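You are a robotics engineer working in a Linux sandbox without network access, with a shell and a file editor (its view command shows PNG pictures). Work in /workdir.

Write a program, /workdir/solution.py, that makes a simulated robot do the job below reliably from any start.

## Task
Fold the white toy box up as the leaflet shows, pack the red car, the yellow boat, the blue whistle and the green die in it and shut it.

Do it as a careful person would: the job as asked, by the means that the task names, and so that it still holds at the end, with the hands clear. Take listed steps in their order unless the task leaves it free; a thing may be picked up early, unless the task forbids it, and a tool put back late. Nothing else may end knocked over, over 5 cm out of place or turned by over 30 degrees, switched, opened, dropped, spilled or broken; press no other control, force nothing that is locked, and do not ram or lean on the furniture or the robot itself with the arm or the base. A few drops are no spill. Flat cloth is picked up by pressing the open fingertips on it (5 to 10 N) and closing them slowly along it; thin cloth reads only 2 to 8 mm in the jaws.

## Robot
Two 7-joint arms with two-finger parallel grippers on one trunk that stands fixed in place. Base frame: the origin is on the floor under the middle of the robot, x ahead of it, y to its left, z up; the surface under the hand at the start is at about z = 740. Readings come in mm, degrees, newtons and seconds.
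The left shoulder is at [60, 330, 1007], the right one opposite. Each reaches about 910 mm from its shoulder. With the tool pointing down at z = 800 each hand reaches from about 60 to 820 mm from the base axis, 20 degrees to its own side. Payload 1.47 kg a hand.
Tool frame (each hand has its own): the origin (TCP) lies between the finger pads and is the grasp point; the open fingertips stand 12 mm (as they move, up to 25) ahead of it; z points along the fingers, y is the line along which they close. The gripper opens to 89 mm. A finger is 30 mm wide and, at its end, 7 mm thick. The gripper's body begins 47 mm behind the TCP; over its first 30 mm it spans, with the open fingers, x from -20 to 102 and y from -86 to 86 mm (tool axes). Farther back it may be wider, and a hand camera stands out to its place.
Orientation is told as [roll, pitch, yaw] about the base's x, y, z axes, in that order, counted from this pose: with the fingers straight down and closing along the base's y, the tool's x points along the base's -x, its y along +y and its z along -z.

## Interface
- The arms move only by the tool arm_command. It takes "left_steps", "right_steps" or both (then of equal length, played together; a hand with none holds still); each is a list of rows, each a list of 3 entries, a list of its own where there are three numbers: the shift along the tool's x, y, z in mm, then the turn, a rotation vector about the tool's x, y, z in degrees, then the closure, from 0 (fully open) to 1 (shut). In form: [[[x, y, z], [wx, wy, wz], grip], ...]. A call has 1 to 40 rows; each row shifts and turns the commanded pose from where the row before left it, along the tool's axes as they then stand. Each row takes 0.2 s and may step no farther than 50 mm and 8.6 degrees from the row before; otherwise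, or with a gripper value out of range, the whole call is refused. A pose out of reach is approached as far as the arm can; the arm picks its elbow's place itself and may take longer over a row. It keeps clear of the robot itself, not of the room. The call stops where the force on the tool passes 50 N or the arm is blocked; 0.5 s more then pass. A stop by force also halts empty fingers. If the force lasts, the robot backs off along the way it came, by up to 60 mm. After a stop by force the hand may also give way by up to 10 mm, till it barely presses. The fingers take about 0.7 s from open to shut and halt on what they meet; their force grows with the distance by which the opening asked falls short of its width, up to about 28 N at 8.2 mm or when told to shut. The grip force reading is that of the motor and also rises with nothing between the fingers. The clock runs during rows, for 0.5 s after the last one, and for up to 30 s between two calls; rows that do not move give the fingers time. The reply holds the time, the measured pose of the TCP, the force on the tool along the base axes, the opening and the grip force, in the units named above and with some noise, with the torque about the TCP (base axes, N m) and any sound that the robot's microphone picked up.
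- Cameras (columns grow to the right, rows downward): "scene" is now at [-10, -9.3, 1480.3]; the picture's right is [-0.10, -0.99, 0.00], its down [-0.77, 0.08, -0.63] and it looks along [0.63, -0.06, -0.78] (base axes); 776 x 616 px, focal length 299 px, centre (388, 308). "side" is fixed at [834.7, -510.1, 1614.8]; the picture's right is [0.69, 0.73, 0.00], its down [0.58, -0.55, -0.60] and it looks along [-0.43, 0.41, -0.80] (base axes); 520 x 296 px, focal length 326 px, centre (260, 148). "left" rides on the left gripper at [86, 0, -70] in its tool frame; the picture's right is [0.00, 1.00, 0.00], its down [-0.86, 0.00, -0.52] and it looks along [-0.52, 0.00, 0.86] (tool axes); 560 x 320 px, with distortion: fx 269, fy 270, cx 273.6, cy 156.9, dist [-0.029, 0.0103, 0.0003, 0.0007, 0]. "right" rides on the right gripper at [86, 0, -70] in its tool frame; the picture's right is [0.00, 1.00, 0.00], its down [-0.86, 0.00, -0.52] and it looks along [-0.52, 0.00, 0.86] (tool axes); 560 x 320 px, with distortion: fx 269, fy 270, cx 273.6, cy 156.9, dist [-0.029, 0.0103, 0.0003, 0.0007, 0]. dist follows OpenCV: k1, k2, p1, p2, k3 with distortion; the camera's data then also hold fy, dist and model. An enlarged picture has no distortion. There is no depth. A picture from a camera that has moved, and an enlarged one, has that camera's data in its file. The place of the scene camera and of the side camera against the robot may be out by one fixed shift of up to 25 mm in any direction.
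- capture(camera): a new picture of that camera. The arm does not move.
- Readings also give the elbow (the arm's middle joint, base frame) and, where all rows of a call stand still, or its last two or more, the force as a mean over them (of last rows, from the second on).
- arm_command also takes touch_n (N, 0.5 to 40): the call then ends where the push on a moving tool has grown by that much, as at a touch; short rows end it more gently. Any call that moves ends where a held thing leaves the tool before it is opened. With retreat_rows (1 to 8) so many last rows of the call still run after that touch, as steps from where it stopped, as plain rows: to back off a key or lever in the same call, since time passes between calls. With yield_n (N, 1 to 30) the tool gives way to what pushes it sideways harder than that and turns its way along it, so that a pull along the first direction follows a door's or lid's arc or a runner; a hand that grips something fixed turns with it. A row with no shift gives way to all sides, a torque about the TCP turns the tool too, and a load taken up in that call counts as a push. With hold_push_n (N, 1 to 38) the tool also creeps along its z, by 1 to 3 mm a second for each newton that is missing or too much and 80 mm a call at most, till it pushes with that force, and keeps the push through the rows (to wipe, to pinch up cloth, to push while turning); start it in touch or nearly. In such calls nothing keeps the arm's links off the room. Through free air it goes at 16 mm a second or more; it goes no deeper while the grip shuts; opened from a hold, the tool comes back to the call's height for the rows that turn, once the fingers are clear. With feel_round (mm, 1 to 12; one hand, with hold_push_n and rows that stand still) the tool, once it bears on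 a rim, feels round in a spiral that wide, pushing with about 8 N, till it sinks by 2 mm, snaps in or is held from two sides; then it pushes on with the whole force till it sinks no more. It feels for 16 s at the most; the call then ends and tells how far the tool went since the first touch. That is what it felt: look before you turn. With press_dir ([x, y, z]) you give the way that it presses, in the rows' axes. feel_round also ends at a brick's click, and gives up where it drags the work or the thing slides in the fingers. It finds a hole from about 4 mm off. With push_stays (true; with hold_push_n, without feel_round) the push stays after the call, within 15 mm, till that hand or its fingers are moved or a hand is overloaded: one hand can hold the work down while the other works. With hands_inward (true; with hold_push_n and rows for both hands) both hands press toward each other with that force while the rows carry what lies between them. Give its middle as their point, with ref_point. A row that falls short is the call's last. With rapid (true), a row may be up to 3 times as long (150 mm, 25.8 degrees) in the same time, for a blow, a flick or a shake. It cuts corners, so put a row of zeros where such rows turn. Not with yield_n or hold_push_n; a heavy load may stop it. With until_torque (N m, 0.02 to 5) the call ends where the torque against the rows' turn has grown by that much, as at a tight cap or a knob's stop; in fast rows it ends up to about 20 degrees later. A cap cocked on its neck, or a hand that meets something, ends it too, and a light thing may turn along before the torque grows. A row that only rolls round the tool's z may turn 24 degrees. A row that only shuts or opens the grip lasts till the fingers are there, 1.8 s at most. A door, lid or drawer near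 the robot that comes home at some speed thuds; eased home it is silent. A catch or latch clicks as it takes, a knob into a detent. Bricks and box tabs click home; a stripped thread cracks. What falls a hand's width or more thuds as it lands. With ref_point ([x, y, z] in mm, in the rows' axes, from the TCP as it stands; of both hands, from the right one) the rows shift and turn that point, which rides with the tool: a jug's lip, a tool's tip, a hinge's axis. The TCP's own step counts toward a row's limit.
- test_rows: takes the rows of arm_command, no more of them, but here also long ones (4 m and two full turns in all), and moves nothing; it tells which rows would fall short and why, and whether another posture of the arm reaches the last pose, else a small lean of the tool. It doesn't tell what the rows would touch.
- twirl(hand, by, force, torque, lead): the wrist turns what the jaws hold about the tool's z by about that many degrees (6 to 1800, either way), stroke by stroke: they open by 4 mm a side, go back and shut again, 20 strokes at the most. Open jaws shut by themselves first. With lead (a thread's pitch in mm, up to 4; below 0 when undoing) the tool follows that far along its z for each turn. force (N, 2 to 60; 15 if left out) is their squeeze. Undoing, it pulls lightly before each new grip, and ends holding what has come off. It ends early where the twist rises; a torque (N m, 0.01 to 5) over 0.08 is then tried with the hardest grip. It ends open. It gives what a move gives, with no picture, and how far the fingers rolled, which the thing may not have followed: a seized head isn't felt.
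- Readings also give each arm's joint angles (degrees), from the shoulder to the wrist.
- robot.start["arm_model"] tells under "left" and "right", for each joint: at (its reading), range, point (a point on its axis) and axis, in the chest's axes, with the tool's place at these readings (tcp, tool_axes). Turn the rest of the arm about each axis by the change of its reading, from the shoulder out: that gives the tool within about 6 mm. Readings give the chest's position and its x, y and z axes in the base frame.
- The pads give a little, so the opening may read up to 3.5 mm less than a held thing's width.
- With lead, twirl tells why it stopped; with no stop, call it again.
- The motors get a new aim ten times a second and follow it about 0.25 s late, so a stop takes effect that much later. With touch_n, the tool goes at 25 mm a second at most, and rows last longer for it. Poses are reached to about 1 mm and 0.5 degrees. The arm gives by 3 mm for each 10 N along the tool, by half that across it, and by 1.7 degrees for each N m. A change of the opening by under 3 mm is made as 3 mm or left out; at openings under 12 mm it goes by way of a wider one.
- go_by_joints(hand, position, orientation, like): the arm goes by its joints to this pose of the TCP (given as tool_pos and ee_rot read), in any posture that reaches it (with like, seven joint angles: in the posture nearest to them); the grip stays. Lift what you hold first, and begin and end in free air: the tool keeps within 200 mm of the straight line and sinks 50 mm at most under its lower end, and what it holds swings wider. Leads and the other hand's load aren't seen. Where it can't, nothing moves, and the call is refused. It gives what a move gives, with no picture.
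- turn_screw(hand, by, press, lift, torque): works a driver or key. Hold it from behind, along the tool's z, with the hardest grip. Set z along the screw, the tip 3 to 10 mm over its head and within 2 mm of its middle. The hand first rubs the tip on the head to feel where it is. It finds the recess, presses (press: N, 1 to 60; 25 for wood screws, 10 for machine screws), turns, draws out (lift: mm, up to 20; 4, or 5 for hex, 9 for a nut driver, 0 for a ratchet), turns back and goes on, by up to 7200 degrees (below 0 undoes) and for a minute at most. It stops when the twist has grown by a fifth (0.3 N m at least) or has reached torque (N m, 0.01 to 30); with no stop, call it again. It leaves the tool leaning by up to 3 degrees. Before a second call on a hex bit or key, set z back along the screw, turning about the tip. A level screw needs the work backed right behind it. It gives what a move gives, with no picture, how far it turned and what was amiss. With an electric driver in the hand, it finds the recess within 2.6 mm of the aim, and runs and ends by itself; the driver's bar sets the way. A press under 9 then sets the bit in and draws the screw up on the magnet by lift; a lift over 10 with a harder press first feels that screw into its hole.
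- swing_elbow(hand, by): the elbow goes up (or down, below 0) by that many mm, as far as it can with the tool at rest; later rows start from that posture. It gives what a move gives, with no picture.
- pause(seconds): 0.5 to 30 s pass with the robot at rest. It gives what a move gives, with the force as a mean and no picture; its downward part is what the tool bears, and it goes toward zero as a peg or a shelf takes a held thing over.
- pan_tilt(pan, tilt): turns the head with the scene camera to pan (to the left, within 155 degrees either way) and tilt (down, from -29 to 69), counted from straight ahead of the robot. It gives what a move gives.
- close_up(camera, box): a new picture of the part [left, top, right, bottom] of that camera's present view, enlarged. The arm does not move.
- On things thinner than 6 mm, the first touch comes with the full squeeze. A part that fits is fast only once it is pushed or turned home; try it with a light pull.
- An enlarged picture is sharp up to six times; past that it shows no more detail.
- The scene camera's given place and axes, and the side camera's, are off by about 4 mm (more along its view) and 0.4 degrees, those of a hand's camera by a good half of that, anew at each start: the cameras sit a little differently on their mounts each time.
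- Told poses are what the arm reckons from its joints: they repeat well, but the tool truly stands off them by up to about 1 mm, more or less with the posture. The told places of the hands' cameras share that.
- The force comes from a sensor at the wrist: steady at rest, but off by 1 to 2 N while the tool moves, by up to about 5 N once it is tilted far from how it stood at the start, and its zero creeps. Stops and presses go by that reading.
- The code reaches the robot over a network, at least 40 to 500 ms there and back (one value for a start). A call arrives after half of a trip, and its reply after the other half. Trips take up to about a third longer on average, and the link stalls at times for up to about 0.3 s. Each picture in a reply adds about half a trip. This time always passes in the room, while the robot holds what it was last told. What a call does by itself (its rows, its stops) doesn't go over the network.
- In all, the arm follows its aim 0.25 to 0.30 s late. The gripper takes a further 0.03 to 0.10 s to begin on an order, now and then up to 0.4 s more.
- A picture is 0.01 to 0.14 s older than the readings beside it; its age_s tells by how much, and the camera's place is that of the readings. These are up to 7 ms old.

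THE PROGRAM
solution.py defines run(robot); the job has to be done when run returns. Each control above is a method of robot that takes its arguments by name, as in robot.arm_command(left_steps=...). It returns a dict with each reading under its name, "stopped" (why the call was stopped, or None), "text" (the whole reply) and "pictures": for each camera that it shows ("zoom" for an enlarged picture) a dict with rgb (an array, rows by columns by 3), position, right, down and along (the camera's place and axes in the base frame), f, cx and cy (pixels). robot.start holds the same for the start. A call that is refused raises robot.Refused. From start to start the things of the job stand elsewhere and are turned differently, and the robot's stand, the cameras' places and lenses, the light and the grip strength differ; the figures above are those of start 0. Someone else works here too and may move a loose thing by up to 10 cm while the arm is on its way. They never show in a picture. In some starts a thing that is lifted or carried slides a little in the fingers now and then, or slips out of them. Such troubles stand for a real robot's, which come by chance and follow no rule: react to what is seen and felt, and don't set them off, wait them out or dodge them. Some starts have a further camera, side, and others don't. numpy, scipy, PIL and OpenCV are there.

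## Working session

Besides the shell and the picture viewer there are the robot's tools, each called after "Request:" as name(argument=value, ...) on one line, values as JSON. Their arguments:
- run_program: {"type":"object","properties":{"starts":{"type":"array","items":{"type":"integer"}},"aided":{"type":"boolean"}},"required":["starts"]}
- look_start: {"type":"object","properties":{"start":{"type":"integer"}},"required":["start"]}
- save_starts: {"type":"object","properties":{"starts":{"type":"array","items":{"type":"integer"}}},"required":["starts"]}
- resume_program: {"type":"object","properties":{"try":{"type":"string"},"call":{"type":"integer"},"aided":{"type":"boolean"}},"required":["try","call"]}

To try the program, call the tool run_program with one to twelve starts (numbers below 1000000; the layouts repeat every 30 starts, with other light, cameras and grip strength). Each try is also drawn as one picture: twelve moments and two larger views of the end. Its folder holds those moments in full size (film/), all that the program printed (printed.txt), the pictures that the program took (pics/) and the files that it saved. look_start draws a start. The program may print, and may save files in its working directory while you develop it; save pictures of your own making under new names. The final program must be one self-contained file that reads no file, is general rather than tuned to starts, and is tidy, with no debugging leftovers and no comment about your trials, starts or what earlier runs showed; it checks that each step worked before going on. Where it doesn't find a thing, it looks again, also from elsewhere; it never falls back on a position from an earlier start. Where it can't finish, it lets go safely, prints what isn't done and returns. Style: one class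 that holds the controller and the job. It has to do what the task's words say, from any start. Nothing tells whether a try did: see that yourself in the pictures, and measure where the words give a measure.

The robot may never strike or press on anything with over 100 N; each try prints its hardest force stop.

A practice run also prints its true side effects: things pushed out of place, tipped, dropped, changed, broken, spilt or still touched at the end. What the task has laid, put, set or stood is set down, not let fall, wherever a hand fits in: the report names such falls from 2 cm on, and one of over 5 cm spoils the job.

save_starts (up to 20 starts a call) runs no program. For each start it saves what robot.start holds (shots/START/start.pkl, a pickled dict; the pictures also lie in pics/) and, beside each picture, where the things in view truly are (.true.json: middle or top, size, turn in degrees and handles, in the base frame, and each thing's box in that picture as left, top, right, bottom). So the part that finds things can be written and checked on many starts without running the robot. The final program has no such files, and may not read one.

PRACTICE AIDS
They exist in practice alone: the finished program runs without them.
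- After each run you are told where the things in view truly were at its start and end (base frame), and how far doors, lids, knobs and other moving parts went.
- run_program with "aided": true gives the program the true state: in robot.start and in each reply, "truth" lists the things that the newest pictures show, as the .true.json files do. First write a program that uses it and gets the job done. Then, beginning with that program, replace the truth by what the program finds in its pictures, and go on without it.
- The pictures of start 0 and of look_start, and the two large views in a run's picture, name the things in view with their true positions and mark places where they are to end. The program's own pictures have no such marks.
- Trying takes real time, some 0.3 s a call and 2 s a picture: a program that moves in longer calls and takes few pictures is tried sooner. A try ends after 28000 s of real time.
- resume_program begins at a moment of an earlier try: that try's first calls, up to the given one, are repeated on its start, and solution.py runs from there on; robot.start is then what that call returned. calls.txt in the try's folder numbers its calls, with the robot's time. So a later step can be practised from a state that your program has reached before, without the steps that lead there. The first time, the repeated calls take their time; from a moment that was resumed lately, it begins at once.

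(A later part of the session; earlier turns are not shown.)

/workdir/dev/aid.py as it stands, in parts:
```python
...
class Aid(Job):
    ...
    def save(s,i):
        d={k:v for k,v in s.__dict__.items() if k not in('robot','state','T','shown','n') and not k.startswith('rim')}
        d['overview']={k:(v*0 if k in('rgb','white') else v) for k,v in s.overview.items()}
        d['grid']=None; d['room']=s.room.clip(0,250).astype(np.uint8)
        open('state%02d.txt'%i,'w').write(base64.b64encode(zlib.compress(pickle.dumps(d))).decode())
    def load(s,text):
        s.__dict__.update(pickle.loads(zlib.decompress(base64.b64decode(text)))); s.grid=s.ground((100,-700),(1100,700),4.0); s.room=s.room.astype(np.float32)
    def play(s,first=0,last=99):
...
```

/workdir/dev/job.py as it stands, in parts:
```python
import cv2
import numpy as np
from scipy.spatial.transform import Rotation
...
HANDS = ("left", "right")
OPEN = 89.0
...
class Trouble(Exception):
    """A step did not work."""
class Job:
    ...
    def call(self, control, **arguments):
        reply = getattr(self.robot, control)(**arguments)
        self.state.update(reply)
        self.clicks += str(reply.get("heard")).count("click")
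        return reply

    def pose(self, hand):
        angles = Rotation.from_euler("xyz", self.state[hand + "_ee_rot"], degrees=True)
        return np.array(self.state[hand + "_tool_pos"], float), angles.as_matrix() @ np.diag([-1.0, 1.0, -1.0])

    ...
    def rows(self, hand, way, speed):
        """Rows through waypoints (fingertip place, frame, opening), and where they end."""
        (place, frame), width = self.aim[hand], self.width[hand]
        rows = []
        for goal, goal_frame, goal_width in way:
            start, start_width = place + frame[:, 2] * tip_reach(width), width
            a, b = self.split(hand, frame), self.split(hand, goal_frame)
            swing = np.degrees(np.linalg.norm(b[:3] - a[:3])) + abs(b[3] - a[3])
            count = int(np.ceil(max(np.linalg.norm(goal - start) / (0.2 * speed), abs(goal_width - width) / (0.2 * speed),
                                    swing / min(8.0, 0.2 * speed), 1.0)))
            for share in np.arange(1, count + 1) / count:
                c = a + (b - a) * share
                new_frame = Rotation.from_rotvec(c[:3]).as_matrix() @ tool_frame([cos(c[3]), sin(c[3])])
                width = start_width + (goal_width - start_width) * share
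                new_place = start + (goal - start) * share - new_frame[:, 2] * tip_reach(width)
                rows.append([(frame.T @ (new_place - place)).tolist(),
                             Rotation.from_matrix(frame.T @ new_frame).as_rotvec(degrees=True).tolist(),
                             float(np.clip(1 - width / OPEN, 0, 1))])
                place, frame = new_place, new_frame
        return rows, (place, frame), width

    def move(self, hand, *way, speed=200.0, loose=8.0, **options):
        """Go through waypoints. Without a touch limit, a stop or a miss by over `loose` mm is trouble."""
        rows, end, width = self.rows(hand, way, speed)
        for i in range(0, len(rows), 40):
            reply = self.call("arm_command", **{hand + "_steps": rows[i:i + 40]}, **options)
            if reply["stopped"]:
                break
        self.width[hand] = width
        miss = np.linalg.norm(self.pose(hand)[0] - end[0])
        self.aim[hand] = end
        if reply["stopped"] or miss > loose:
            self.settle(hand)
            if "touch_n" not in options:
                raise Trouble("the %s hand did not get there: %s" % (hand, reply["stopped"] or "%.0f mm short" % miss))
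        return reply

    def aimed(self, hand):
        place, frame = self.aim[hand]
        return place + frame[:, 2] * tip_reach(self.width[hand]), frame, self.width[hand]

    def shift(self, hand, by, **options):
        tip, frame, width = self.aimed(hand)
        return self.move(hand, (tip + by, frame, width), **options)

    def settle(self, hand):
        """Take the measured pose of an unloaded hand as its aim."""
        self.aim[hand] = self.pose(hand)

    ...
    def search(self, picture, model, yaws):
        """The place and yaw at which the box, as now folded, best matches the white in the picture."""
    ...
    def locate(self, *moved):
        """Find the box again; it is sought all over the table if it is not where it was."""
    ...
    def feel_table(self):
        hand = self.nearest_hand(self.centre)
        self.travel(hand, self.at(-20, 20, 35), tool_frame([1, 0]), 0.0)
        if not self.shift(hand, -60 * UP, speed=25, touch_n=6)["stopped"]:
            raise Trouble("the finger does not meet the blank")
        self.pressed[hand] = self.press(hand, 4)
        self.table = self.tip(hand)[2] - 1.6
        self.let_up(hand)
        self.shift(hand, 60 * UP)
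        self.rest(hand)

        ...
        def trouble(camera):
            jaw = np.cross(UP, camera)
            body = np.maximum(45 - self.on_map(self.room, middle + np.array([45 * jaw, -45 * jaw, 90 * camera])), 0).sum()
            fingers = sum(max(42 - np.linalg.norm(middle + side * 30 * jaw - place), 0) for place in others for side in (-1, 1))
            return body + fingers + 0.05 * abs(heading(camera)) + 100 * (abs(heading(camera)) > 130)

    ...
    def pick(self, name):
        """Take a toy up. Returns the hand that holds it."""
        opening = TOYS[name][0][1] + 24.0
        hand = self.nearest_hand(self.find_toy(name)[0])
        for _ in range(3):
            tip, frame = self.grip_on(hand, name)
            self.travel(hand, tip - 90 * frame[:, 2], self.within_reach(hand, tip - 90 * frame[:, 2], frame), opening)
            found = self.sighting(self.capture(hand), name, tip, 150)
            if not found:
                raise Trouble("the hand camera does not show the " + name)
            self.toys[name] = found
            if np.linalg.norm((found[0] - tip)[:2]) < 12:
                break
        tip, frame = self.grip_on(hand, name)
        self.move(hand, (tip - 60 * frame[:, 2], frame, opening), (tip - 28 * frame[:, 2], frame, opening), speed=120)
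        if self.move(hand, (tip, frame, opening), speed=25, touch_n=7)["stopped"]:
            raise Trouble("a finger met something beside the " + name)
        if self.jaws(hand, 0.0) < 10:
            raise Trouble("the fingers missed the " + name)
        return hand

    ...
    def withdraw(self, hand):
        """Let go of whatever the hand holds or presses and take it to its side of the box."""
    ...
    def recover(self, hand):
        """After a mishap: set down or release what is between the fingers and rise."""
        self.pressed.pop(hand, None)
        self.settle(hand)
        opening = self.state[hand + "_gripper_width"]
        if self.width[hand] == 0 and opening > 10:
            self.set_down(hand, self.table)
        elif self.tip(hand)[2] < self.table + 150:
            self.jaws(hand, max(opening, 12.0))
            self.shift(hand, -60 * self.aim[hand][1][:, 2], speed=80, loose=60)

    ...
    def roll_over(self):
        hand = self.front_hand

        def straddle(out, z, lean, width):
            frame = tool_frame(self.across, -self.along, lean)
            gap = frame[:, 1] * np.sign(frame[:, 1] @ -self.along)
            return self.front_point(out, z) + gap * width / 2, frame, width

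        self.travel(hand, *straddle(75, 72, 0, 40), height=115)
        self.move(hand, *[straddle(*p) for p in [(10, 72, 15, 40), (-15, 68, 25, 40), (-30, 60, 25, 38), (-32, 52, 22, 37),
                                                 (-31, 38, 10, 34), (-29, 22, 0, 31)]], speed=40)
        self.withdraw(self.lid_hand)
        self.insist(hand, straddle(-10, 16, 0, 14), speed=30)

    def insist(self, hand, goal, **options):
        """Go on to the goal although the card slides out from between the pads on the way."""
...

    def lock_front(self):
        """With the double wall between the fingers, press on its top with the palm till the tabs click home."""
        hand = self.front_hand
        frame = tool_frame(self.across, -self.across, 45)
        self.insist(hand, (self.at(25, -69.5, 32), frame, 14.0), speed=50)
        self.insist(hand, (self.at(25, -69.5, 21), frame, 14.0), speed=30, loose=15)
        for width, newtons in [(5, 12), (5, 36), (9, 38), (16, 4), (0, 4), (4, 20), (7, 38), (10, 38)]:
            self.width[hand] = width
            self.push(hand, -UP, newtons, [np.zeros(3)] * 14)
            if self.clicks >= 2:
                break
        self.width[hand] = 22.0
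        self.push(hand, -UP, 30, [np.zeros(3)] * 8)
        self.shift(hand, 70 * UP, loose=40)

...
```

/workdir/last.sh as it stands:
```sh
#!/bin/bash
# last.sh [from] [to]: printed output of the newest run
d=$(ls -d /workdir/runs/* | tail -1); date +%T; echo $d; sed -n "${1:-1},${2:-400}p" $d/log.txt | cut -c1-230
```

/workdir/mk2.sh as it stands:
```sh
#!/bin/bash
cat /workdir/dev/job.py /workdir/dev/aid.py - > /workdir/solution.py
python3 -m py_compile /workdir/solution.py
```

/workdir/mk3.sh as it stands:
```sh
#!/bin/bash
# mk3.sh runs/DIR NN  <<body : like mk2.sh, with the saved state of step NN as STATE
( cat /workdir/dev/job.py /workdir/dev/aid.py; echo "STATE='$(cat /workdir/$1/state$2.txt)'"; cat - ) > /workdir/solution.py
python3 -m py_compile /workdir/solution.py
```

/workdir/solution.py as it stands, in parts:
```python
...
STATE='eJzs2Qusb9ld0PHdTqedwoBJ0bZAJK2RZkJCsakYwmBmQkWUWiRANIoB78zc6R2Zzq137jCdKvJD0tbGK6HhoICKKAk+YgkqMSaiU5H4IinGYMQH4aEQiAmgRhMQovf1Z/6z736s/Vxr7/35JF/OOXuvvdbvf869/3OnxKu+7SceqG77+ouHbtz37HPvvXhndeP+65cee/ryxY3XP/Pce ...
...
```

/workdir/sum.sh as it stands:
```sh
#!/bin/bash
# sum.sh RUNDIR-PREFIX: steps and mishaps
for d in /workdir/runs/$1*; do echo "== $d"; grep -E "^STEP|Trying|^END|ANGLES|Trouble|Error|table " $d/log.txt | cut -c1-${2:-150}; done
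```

View /workdir/dev/m.png

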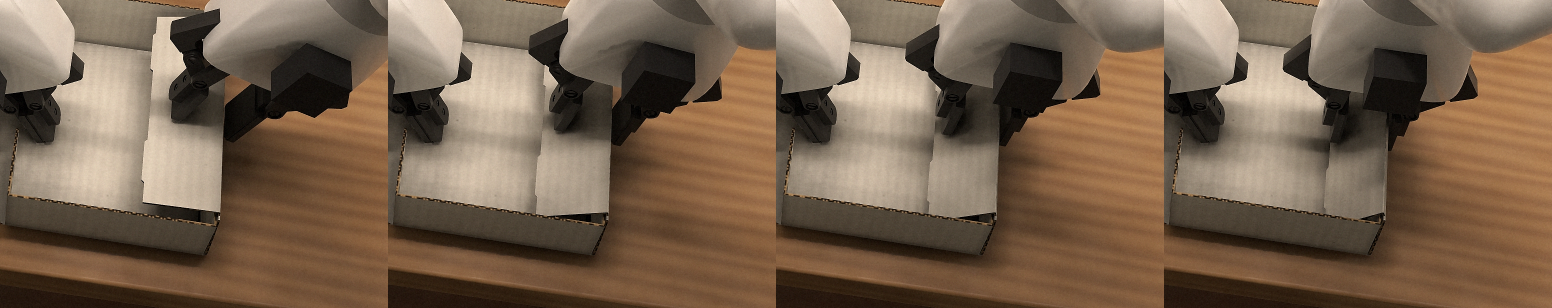

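```bash
cd /workdir; python3 - <<'EOF'
s=open('dev/job.py').read()
def rep(a,b):
    global s
    assert s.count(a)==1,a
    s=s.replace(a,b)
def between(a,b,new):
    global s
    i=s.index(a); k=s.index(b,i); s=s[:i]+new+s[k:]
rep('import cv2\n','import re\n\nimport cv2\n')
rep('''        self.clicks += str(reply.get("heard")).count("click")
''','''        self.clicks += str(reply.get("heard")).count("click")
        if reply.get("stopped"):
            self.aim = {hand: self.pose(hand) for hand in HANDS}
            self.pressed = dict.fromkeys(self.pressed, np.zeros(3))
''')
rep('''        """Rows through waypoints (fingertip place, frame, opening), and where they end."""''','''        """Rows through waypoints (fingertip place, frame, opening), the waypoint of each row, and the last pose."""''')
rep('''        rows = []
        for goal, goal_frame, goal_width in way:
''','''        rows, legs = [], []
        for leg, (goal, goal_frame, goal_width) in enumerate(way):
''')
rep('''                place, frame = new_place, new_frame
        return rows, (place, frame), width
''','''                legs.append(leg)
                place, frame = new_place, new_frame
        return rows, legs, (place, frame)
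''')
between('    def move(self','    def aimed(','''    def move(self, hand, *way, speed=200.0, loose=8.0, **options):
        """Go through waypoints, also when something slides out of the fingers on the way.

        Returns whether a touch ended the move; any other stop, or a miss by over `loose` mm, is trouble."""
        for _ in range(5):
            rows, legs, end = self.rows(hand, way, speed)
            for first in range(0, len(rows), 40):
                stop = self.call("arm_command", **{hand + "_steps": rows[first:first + 40]}, **options)["stopped"]
                if stop:
                    break
            row = re.search(r"row (\\d+)", stop or "")
            done = min(first + int(row[1]), len(rows)) - 1 if row else len(rows) - 1
            self.width[hand] = OPEN * (1 - rows[done][2])
            if not stop or "left the tool" not in stop:
                break
            way = way[legs[done]:]
        miss = np.linalg.norm(self.pose(hand)[0] - end[0])
        if not stop and miss <= loose:
            self.aim[hand] = end
            return False
        self.settle(hand)
        if stop and "touch_n" in options:
            return True
        raise Trouble("the %s hand did not get there: %s" % (hand, stop or "%.0f mm short" % miss))

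''')
rep('speed=25, touch_n=6)["stopped"]','speed=25, touch_n=6)')
rep('speed=25, touch_n=7)["stopped"]','speed=25, touch_n=7)')
between('        self.move(hand, *[straddle(*p)','    def lock_front','''        self.move(hand, *[straddle(*p) for p in [(10, 72, 15, 40), (-15, 68, 25, 40), (-30, 60, 25, 37), (-32, 52, 22, 37)]], speed=40)
        for p in [(-31.5, 45, 16, 37), (-31, 38, 10, 33.5), (-30, 30, 5, 33.5), (-28, 22, 0, 30), (-24, 17, 0, 26)]:
            self.move(hand, straddle(*p), speed=40, loose=25)
        self.withdraw(self.lid_hand)
        for p in [(-18, 15, 0, 20), (-10, 16, 0, 14)]:
            self.move(hand, straddle(*p), speed=30, loose=25)

''')
s=s.replace('self.insist(hand,','self.move(hand,')
rep('''        if self.width[hand] == 0 and opening > 10:''','''        if self.width[hand] < 1 and opening > 12:''')
open('dev/job.py','w').write(s)
EOF
./mk3.sh runs/052_start4 05 <<'EOF'
def body(j):
    j.load(STATE)
    for h in HANDS: j.settle(h)
    j.width[j.front_hand]=40.; j.pressed[j.lid_hand]=np.zeros(3)
    walls = ("front wall", "wall top", "inner wall")
    j.box.update(zip(walls, (52.0, 50.0, 50.0)))
    j.roll_over()
    j.box.update(zip(walls, (89.5, 82.0, 98.0)))
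    j.lock_front()
    for h in HANDS: j.withdraw(h)
    j.locate(); j.save(6)
    j.play(6)
EOF
```

```text
(no output)
```

Request:
resume_program(try="052_start4", call=200, aided=true)

```text
start 4: the program ran to its end; ended at 433 s after 22 calls; force stops 0; side effects: none; picture: runs/054_start4/film.png
truly, at the start (base frame, mm): white toy box middle [528.0, -16.0, 741.0], turned -5.0 degrees; red car middle [402.0, 342.0, 749.0], turned -80.0 degrees; white toy box inside top [528.0, -15.0, 742.0], turned -5.0 degrees; yellow boat middle [594.0, -256.0, 750.0], turned -21.0 degrees; blue whistle middle [733.0, -248.0, 748.0], turned 135.0 degrees; green die middle [527.0, 325.0, 750.0], turned -95.0 degrees; white toy box right front ear middle [630.0, -125.0, 741.0], turned to -0.0 degrees (shut 90.0, open 0.0); white toy box inner wall middle [513.0, -170.0, 741.0], turned to -0.0 degrees (shut 90.0, open 0.0); white toy box wall top middle [516.0, -142.0, 741.0], turned to -0.0 degrees (shut 90.0, open 0.0); white toy box front wall middle [519.0, -114.0, 741.0], turned to -0.0 degrees (shut 90.0, open 0.0); white toy box left lid wing middle [443.0, 189.0, 741.0], turned to 0.0 degrees (shut 90.0, open 0.0); white toy box lid flap middle [553.0, 266.0, 741.0], turned to 0.0 degrees (shut 90.0, open 0.0); white toy box lid middle [545.0, 176.0, 741.0], turned to 0.0 degrees (shut 90.0, open 0.0); white toy box right side middle [639.0, -26.0, 741.0], turned to -0.0 degrees (shut 90.0, open 0.0); white toy box left front ear middle [407.0, -104.0, 741.0], turned to -0.0 degrees (shut 90.0, open 0.0); white toy box left back ear middle [425.0, 91.0, 741.0], turned to 0.0 degrees (shut 90.0, open 0.0)
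truly, at the end (base frame, mm): white toy box middle [506.0, -49.0, 741.0], turned 0.0 degrees; red car middle [402.0, 342.0, 749.0], turned -80.0 degrees; white toy box inside top [506.0, -48.0, 742.0], turned 0.0 degrees; yellow boat middle [616.0, -308.0, 750.0], turned 92.0 degrees; blue whistle middle [733.0, -248.0, 748.0], turned 135.0 degrees; green die middle [520.0, 388.0, 750.0], turned 180.0 degrees; white toy box lid flap middle [504.0, 234.0, 741.0], turned to 0.0 degrees (shut 90.0, open 0.0); white toy box left front ear middle [450.0, -119.0, 767.0], turned to 89.6 degrees (shut 90.0, open 0.0); white toy box wall top middle [507.0, -119.0, 793.0], turned to 89.2 degrees (shut 90.0, open 0.0); white toy box left lid wing middle [402.0, 147.0, 741.0], turned to 0.1 degrees (shut 90.0, open 0.0); white toy box front wall middle [507.0, -121.0, 767.0], turned to 89.5 degrees (shut 90.0, open 0.0); white toy box inner wall middle [507.0, -116.0, 767.0], turned to 90.0 degrees (shut 90.0, open 0.0); white axle pin middle [503.0, -490.0, 759.0], turned 0.0 degrees; white toy box lid middle [505.0, 144.0, 741.0], turned to 0.0 degrees (shut 90.0, open 0.0); white axle pin middle [551.0, -490.0, 759.0], turned 180.0 degrees; white toy box right front ear middle [564.0, -119.0, 767.0], turned to 89.6 degrees (shut 90.0, open 0.0)
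truly, parts that move: white toy box right front ear turns from 90 (shut) to 0 (open) degrees: -0 at the start, -0 to 92.5 on the way, 89.6 at the end; white toy box inner wall turns from 90 (shut) to 0 (open) degrees: -0 at the start, -0 to 127.6 on the way, 90 at the end; white toy box wall top turns from 90 (shut) to 0 (open) degrees: -0 at the start, -0.5 to 90 on the way, 89.2 at the end; white toy box front wall turns from 90 (shut) to 0 (open) degrees: -0 at the start, -0 to 90.9 on the way, 89.5 at the end; white toy box left lid wing turns from 90 (shut) to 0 (open) degrees: 0 at the start, 0 to 0.1 on the way, 0.1 at the end; white toy box lid flap turns from 90 (shut) to 0 (open) degrees: 0 at the start, 0 to 0 on the way, 0 at the end; white toy box lid turns from 90 (shut) to 0 (open) degrees: 0 at the start, 0 to 0 on the way, 0 at the end; white toy box right side turns from 90 (shut) to 0 (open) degrees: -0 at the start, -0 to 89.3 on the way, 89.3 at the end

ANGLES Rs=89.3 Ls=89.3 fw=89.5 top=89.2 in=90.0 bw=-0.0 lid=0.0 flap=0.0 Lw=0.1 Lfe=89.6 Rfe=89.6 Lbe=88.5 Rbe=90.0
```

```bash
cd /workdir; ./sum.sh 054; ./last.sh 1 48 | cut -c1-130
```

```text
== /workdir/runs/054_start4
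    raise Trouble("the %s hand did not get there: %s" % (hand, stop or "%.0f mm short" % miss))
<run_path>.Trouble: the right hand did not get there: 15 mm short
ANGLES Rs=89.3 Ls=89.3 fw=89.5 top=89.2 in=90.0 bw=-0.0 lid=0.0 flap=0.0 Lw=0.1 Lfe=89.6 Rfe=89.6 Lbe=88.5 Rbe=90.0
12:54:26
/workdir/runs/054_start4
1 394s r[   0.4 -167.4   72.3] w40.0 e319 L[-1  0 34] R[0 0 0] in=32 Lbe=89 Rbe=90 Ls=84 Rs=81 fw=48 Rfe=92 Lfe=89 box[480 -51 741
2 398s r[  0.8 -56.4  47.9] w37.6 e318 L[ 0  0 33] R[-3 -2  5] in=88 top=7 Rs=82 fw=91 Lfe=95   
3 400s r[  1.1 -58.7  41.4] w37.2 e311 L[ 0  0 34] R[-1 -1  2] in=103 top=9 Rs=84 Rfe=91 Lfe=91   
4 401s r[  1.5 -57.   37.2] w33.1 e302 L[-1  1 35] R[0 0 3] in=110 top=11   
5 402s r[  2.1 -57.3  32.9] w33.5 e294 L[-2  0 35] R[-1  0  7] in=114 top=15 Rs=85   
6 403s r[  2.3 -57.1  28.2] w30.4 e285 L[-1  0 34] R[-1 -1 10] in=115 top=21 Ls=85   
7 404s r[  2.  -59.1  20. ] w26.8 e284 L[-1  0 34] R[1 2 3] in=117 top=30 Rs=86 fw=90 Rfe=90 Lfe=90   
8 406s l[ 1.1 50.1  3.6] w0.0 e259 L[1 0 2] R[0 0 1] top=31 Ls=87  stopped in row 2 (right hand): the held thing left the tool; th
9 407s l[-0.5 49.7 14.8] w0.0 e261 L[ 2 -1  0] R[-1  0  1]    
10 410s l[-82.5 349.9 200.6] w0.0 e340 L[0 0 0] R[-1  0  1] in=120 top=29   
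11 411s r[ -0.1 -64.2  14.8] w18.9 e284 L[0 0 0] R[0 0 1] in=128 top=33 Rs=88 box[479 -52 741] -1/0 stopped in row 2 (right hand):
12 412s r[ -0.2 -64.1  14.8] w18.9 e284 L[0 0 0] R[0 0 0] Ls=88 box[478 -52 741] -1/0  
13 414s r[  0.3 -68.8  16.2] w12.7 e286 L[0 0 0] R[0 0 0] in=126 top=42 box[479 -53 741] 0/0  
14 416s r[ 24.8 -69.   32.2] w12.3 e249 L[0 0 0] R[ 0 -1  0] bw=1 box[503 -53 743] 2/2  
15 418s r[ 25.3 -70.   22.2] w12.3 e243 L[0 0 0] R[0 0 1] bw=0 top=45 box[505 -54 741] 1/0 stopped in row 2 (right hand): the held
16 419s r[ 25.5 -69.5  22.1] w12.3 e243 L[0 0 0] R[ 0 -2  3]  box[506 -54 741] 1/0  
17 423s r[ 25.6 -69.   18.4] w6.4 e240 L[0 0 0] R[-2 -3 12] in=124 top=55 box[507 -51 741] 0/0  
18 426s r[ 26.  -68.5  14.5] w6.4 e239 L[0 0 0] R[-9 -7 36] bw=-1 in=90 top=90 Ls=89 Rs=89 box[507 -50 742] 0/1  [('heard', 'click
19 429s r[ 26.2 -66.   13.7] w21.6 e239 L[0 0 0] R[-6 -3 30] bw=0 box[507 -49 741] 0/0  
20 430s r[ 24.6 -70.   70.5] w21.6 e278 L[0 0 0] R[ 0 -1  0]  box[506 -49 741] 0/0  
21 432s r[ -79.7 -252.5  185.9] w21.6 e470 L[0 0 0] R[0 0 0]    
ceback (most recent call last):
  File "solution.py", line 1233, in staged
    try: body(j)
         ~~~~^^^
  File "solution.py", line 1251, in body
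    for h in HANDS: j.withdraw(h)
                    ~~~~~~~~~~^^^
  File "solution.py", line 782, in withdraw
    self.travel(hand, goal, tool_frame([1, 0]), self.width[hand], 130)
    ~~~~~~~~~~~^^^^^^^^^^^^^^^^^^^^^^^^^^^^^^^^^^^^^^^^^^^^^^^^^^^^^^^
  File "solution.py", line 257, in travel
    self.move(hand, *way)
    ~~~~~~~~~^^^^^^^^^^^^
  File "solution.py", line 217, in move
    raise Trouble("the %s hand did not get there: %s" % (hand, stop or "%.0f mm short" % miss))
<run_path>.Trouble: the right hand did not get there: 15 mm short

ANGLES Rs=89.3 Ls=89.3 fw=89.5 top=89.2 in=90.0 bw=-0.0 lid=0.0 flap=0.0 Lw=0.1 Lfe=89.6 Rfe=89.6 Lbe=88.5 Rbe=90.0
```

```bash
cd /workdir && ls && ls runs | tail -8 && wc -l dev/*.py && cat mk2.sh mk3.sh sum.sh last.sh
```

```text
__pycache__
dev
last.sh
mk.sh
mk2.sh
mk3.sh
pics
runs
shots
solution.py
start0
sum.sh
051_start1
051_start13
051_start4
051_start6
052_start1
052_start4
053_start4
054_start4
    78 dev/aid.py
  1162 dev/job.py
   473 dev/job_v1.py
    26 dev/kin.py
   123 dev/lib.py
    18 dev/mont.py
    24 dev/rect.py
     6 dev/t1.py
    16 dev/t2.py
    13 dev/t3.py
    17 dev/top.py
    14 dev/top1.py
    18 dev/tops.py
    15 dev/vt.py
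  2003 total
#!/bin/bash
cat /workdir/dev/job.py /workdir/dev/aid.py - > /workdir/solution.py
python3 -m py_compile /workdir/solution.py
#!/bin/bash
# mk3.sh runs/DIR NN  <<body : like mk2.sh, with the saved state of step NN as STATE
( cat /workdir/dev/job.py /workdir/dev/aid.py; echo "STATE='$(cat /workdir/$1/state$2.txt)'"; cat - ) > /workdir/solution.py
python3 -m py_compile /workdir/solution.py
#!/bin/bash
# sum.sh RUNDIR-PREFIX: steps and mishaps
for d in /workdir/runs/$1*; do echo "== $d"; grep -E "^STEP|Trying|^END|ANGLES|Trouble|Error|table " $d/log.txt | cut -c1-${2:-150}; done
#!/bin/bash
# last.sh [from] [to]: printed output of the newest run
d=$(ls -d /workdir/runs/* | tail -1); date +%T; echo $d; sed -n "${1:-1},${2:-400}p" $d/log.txt | cut -c1-230
```

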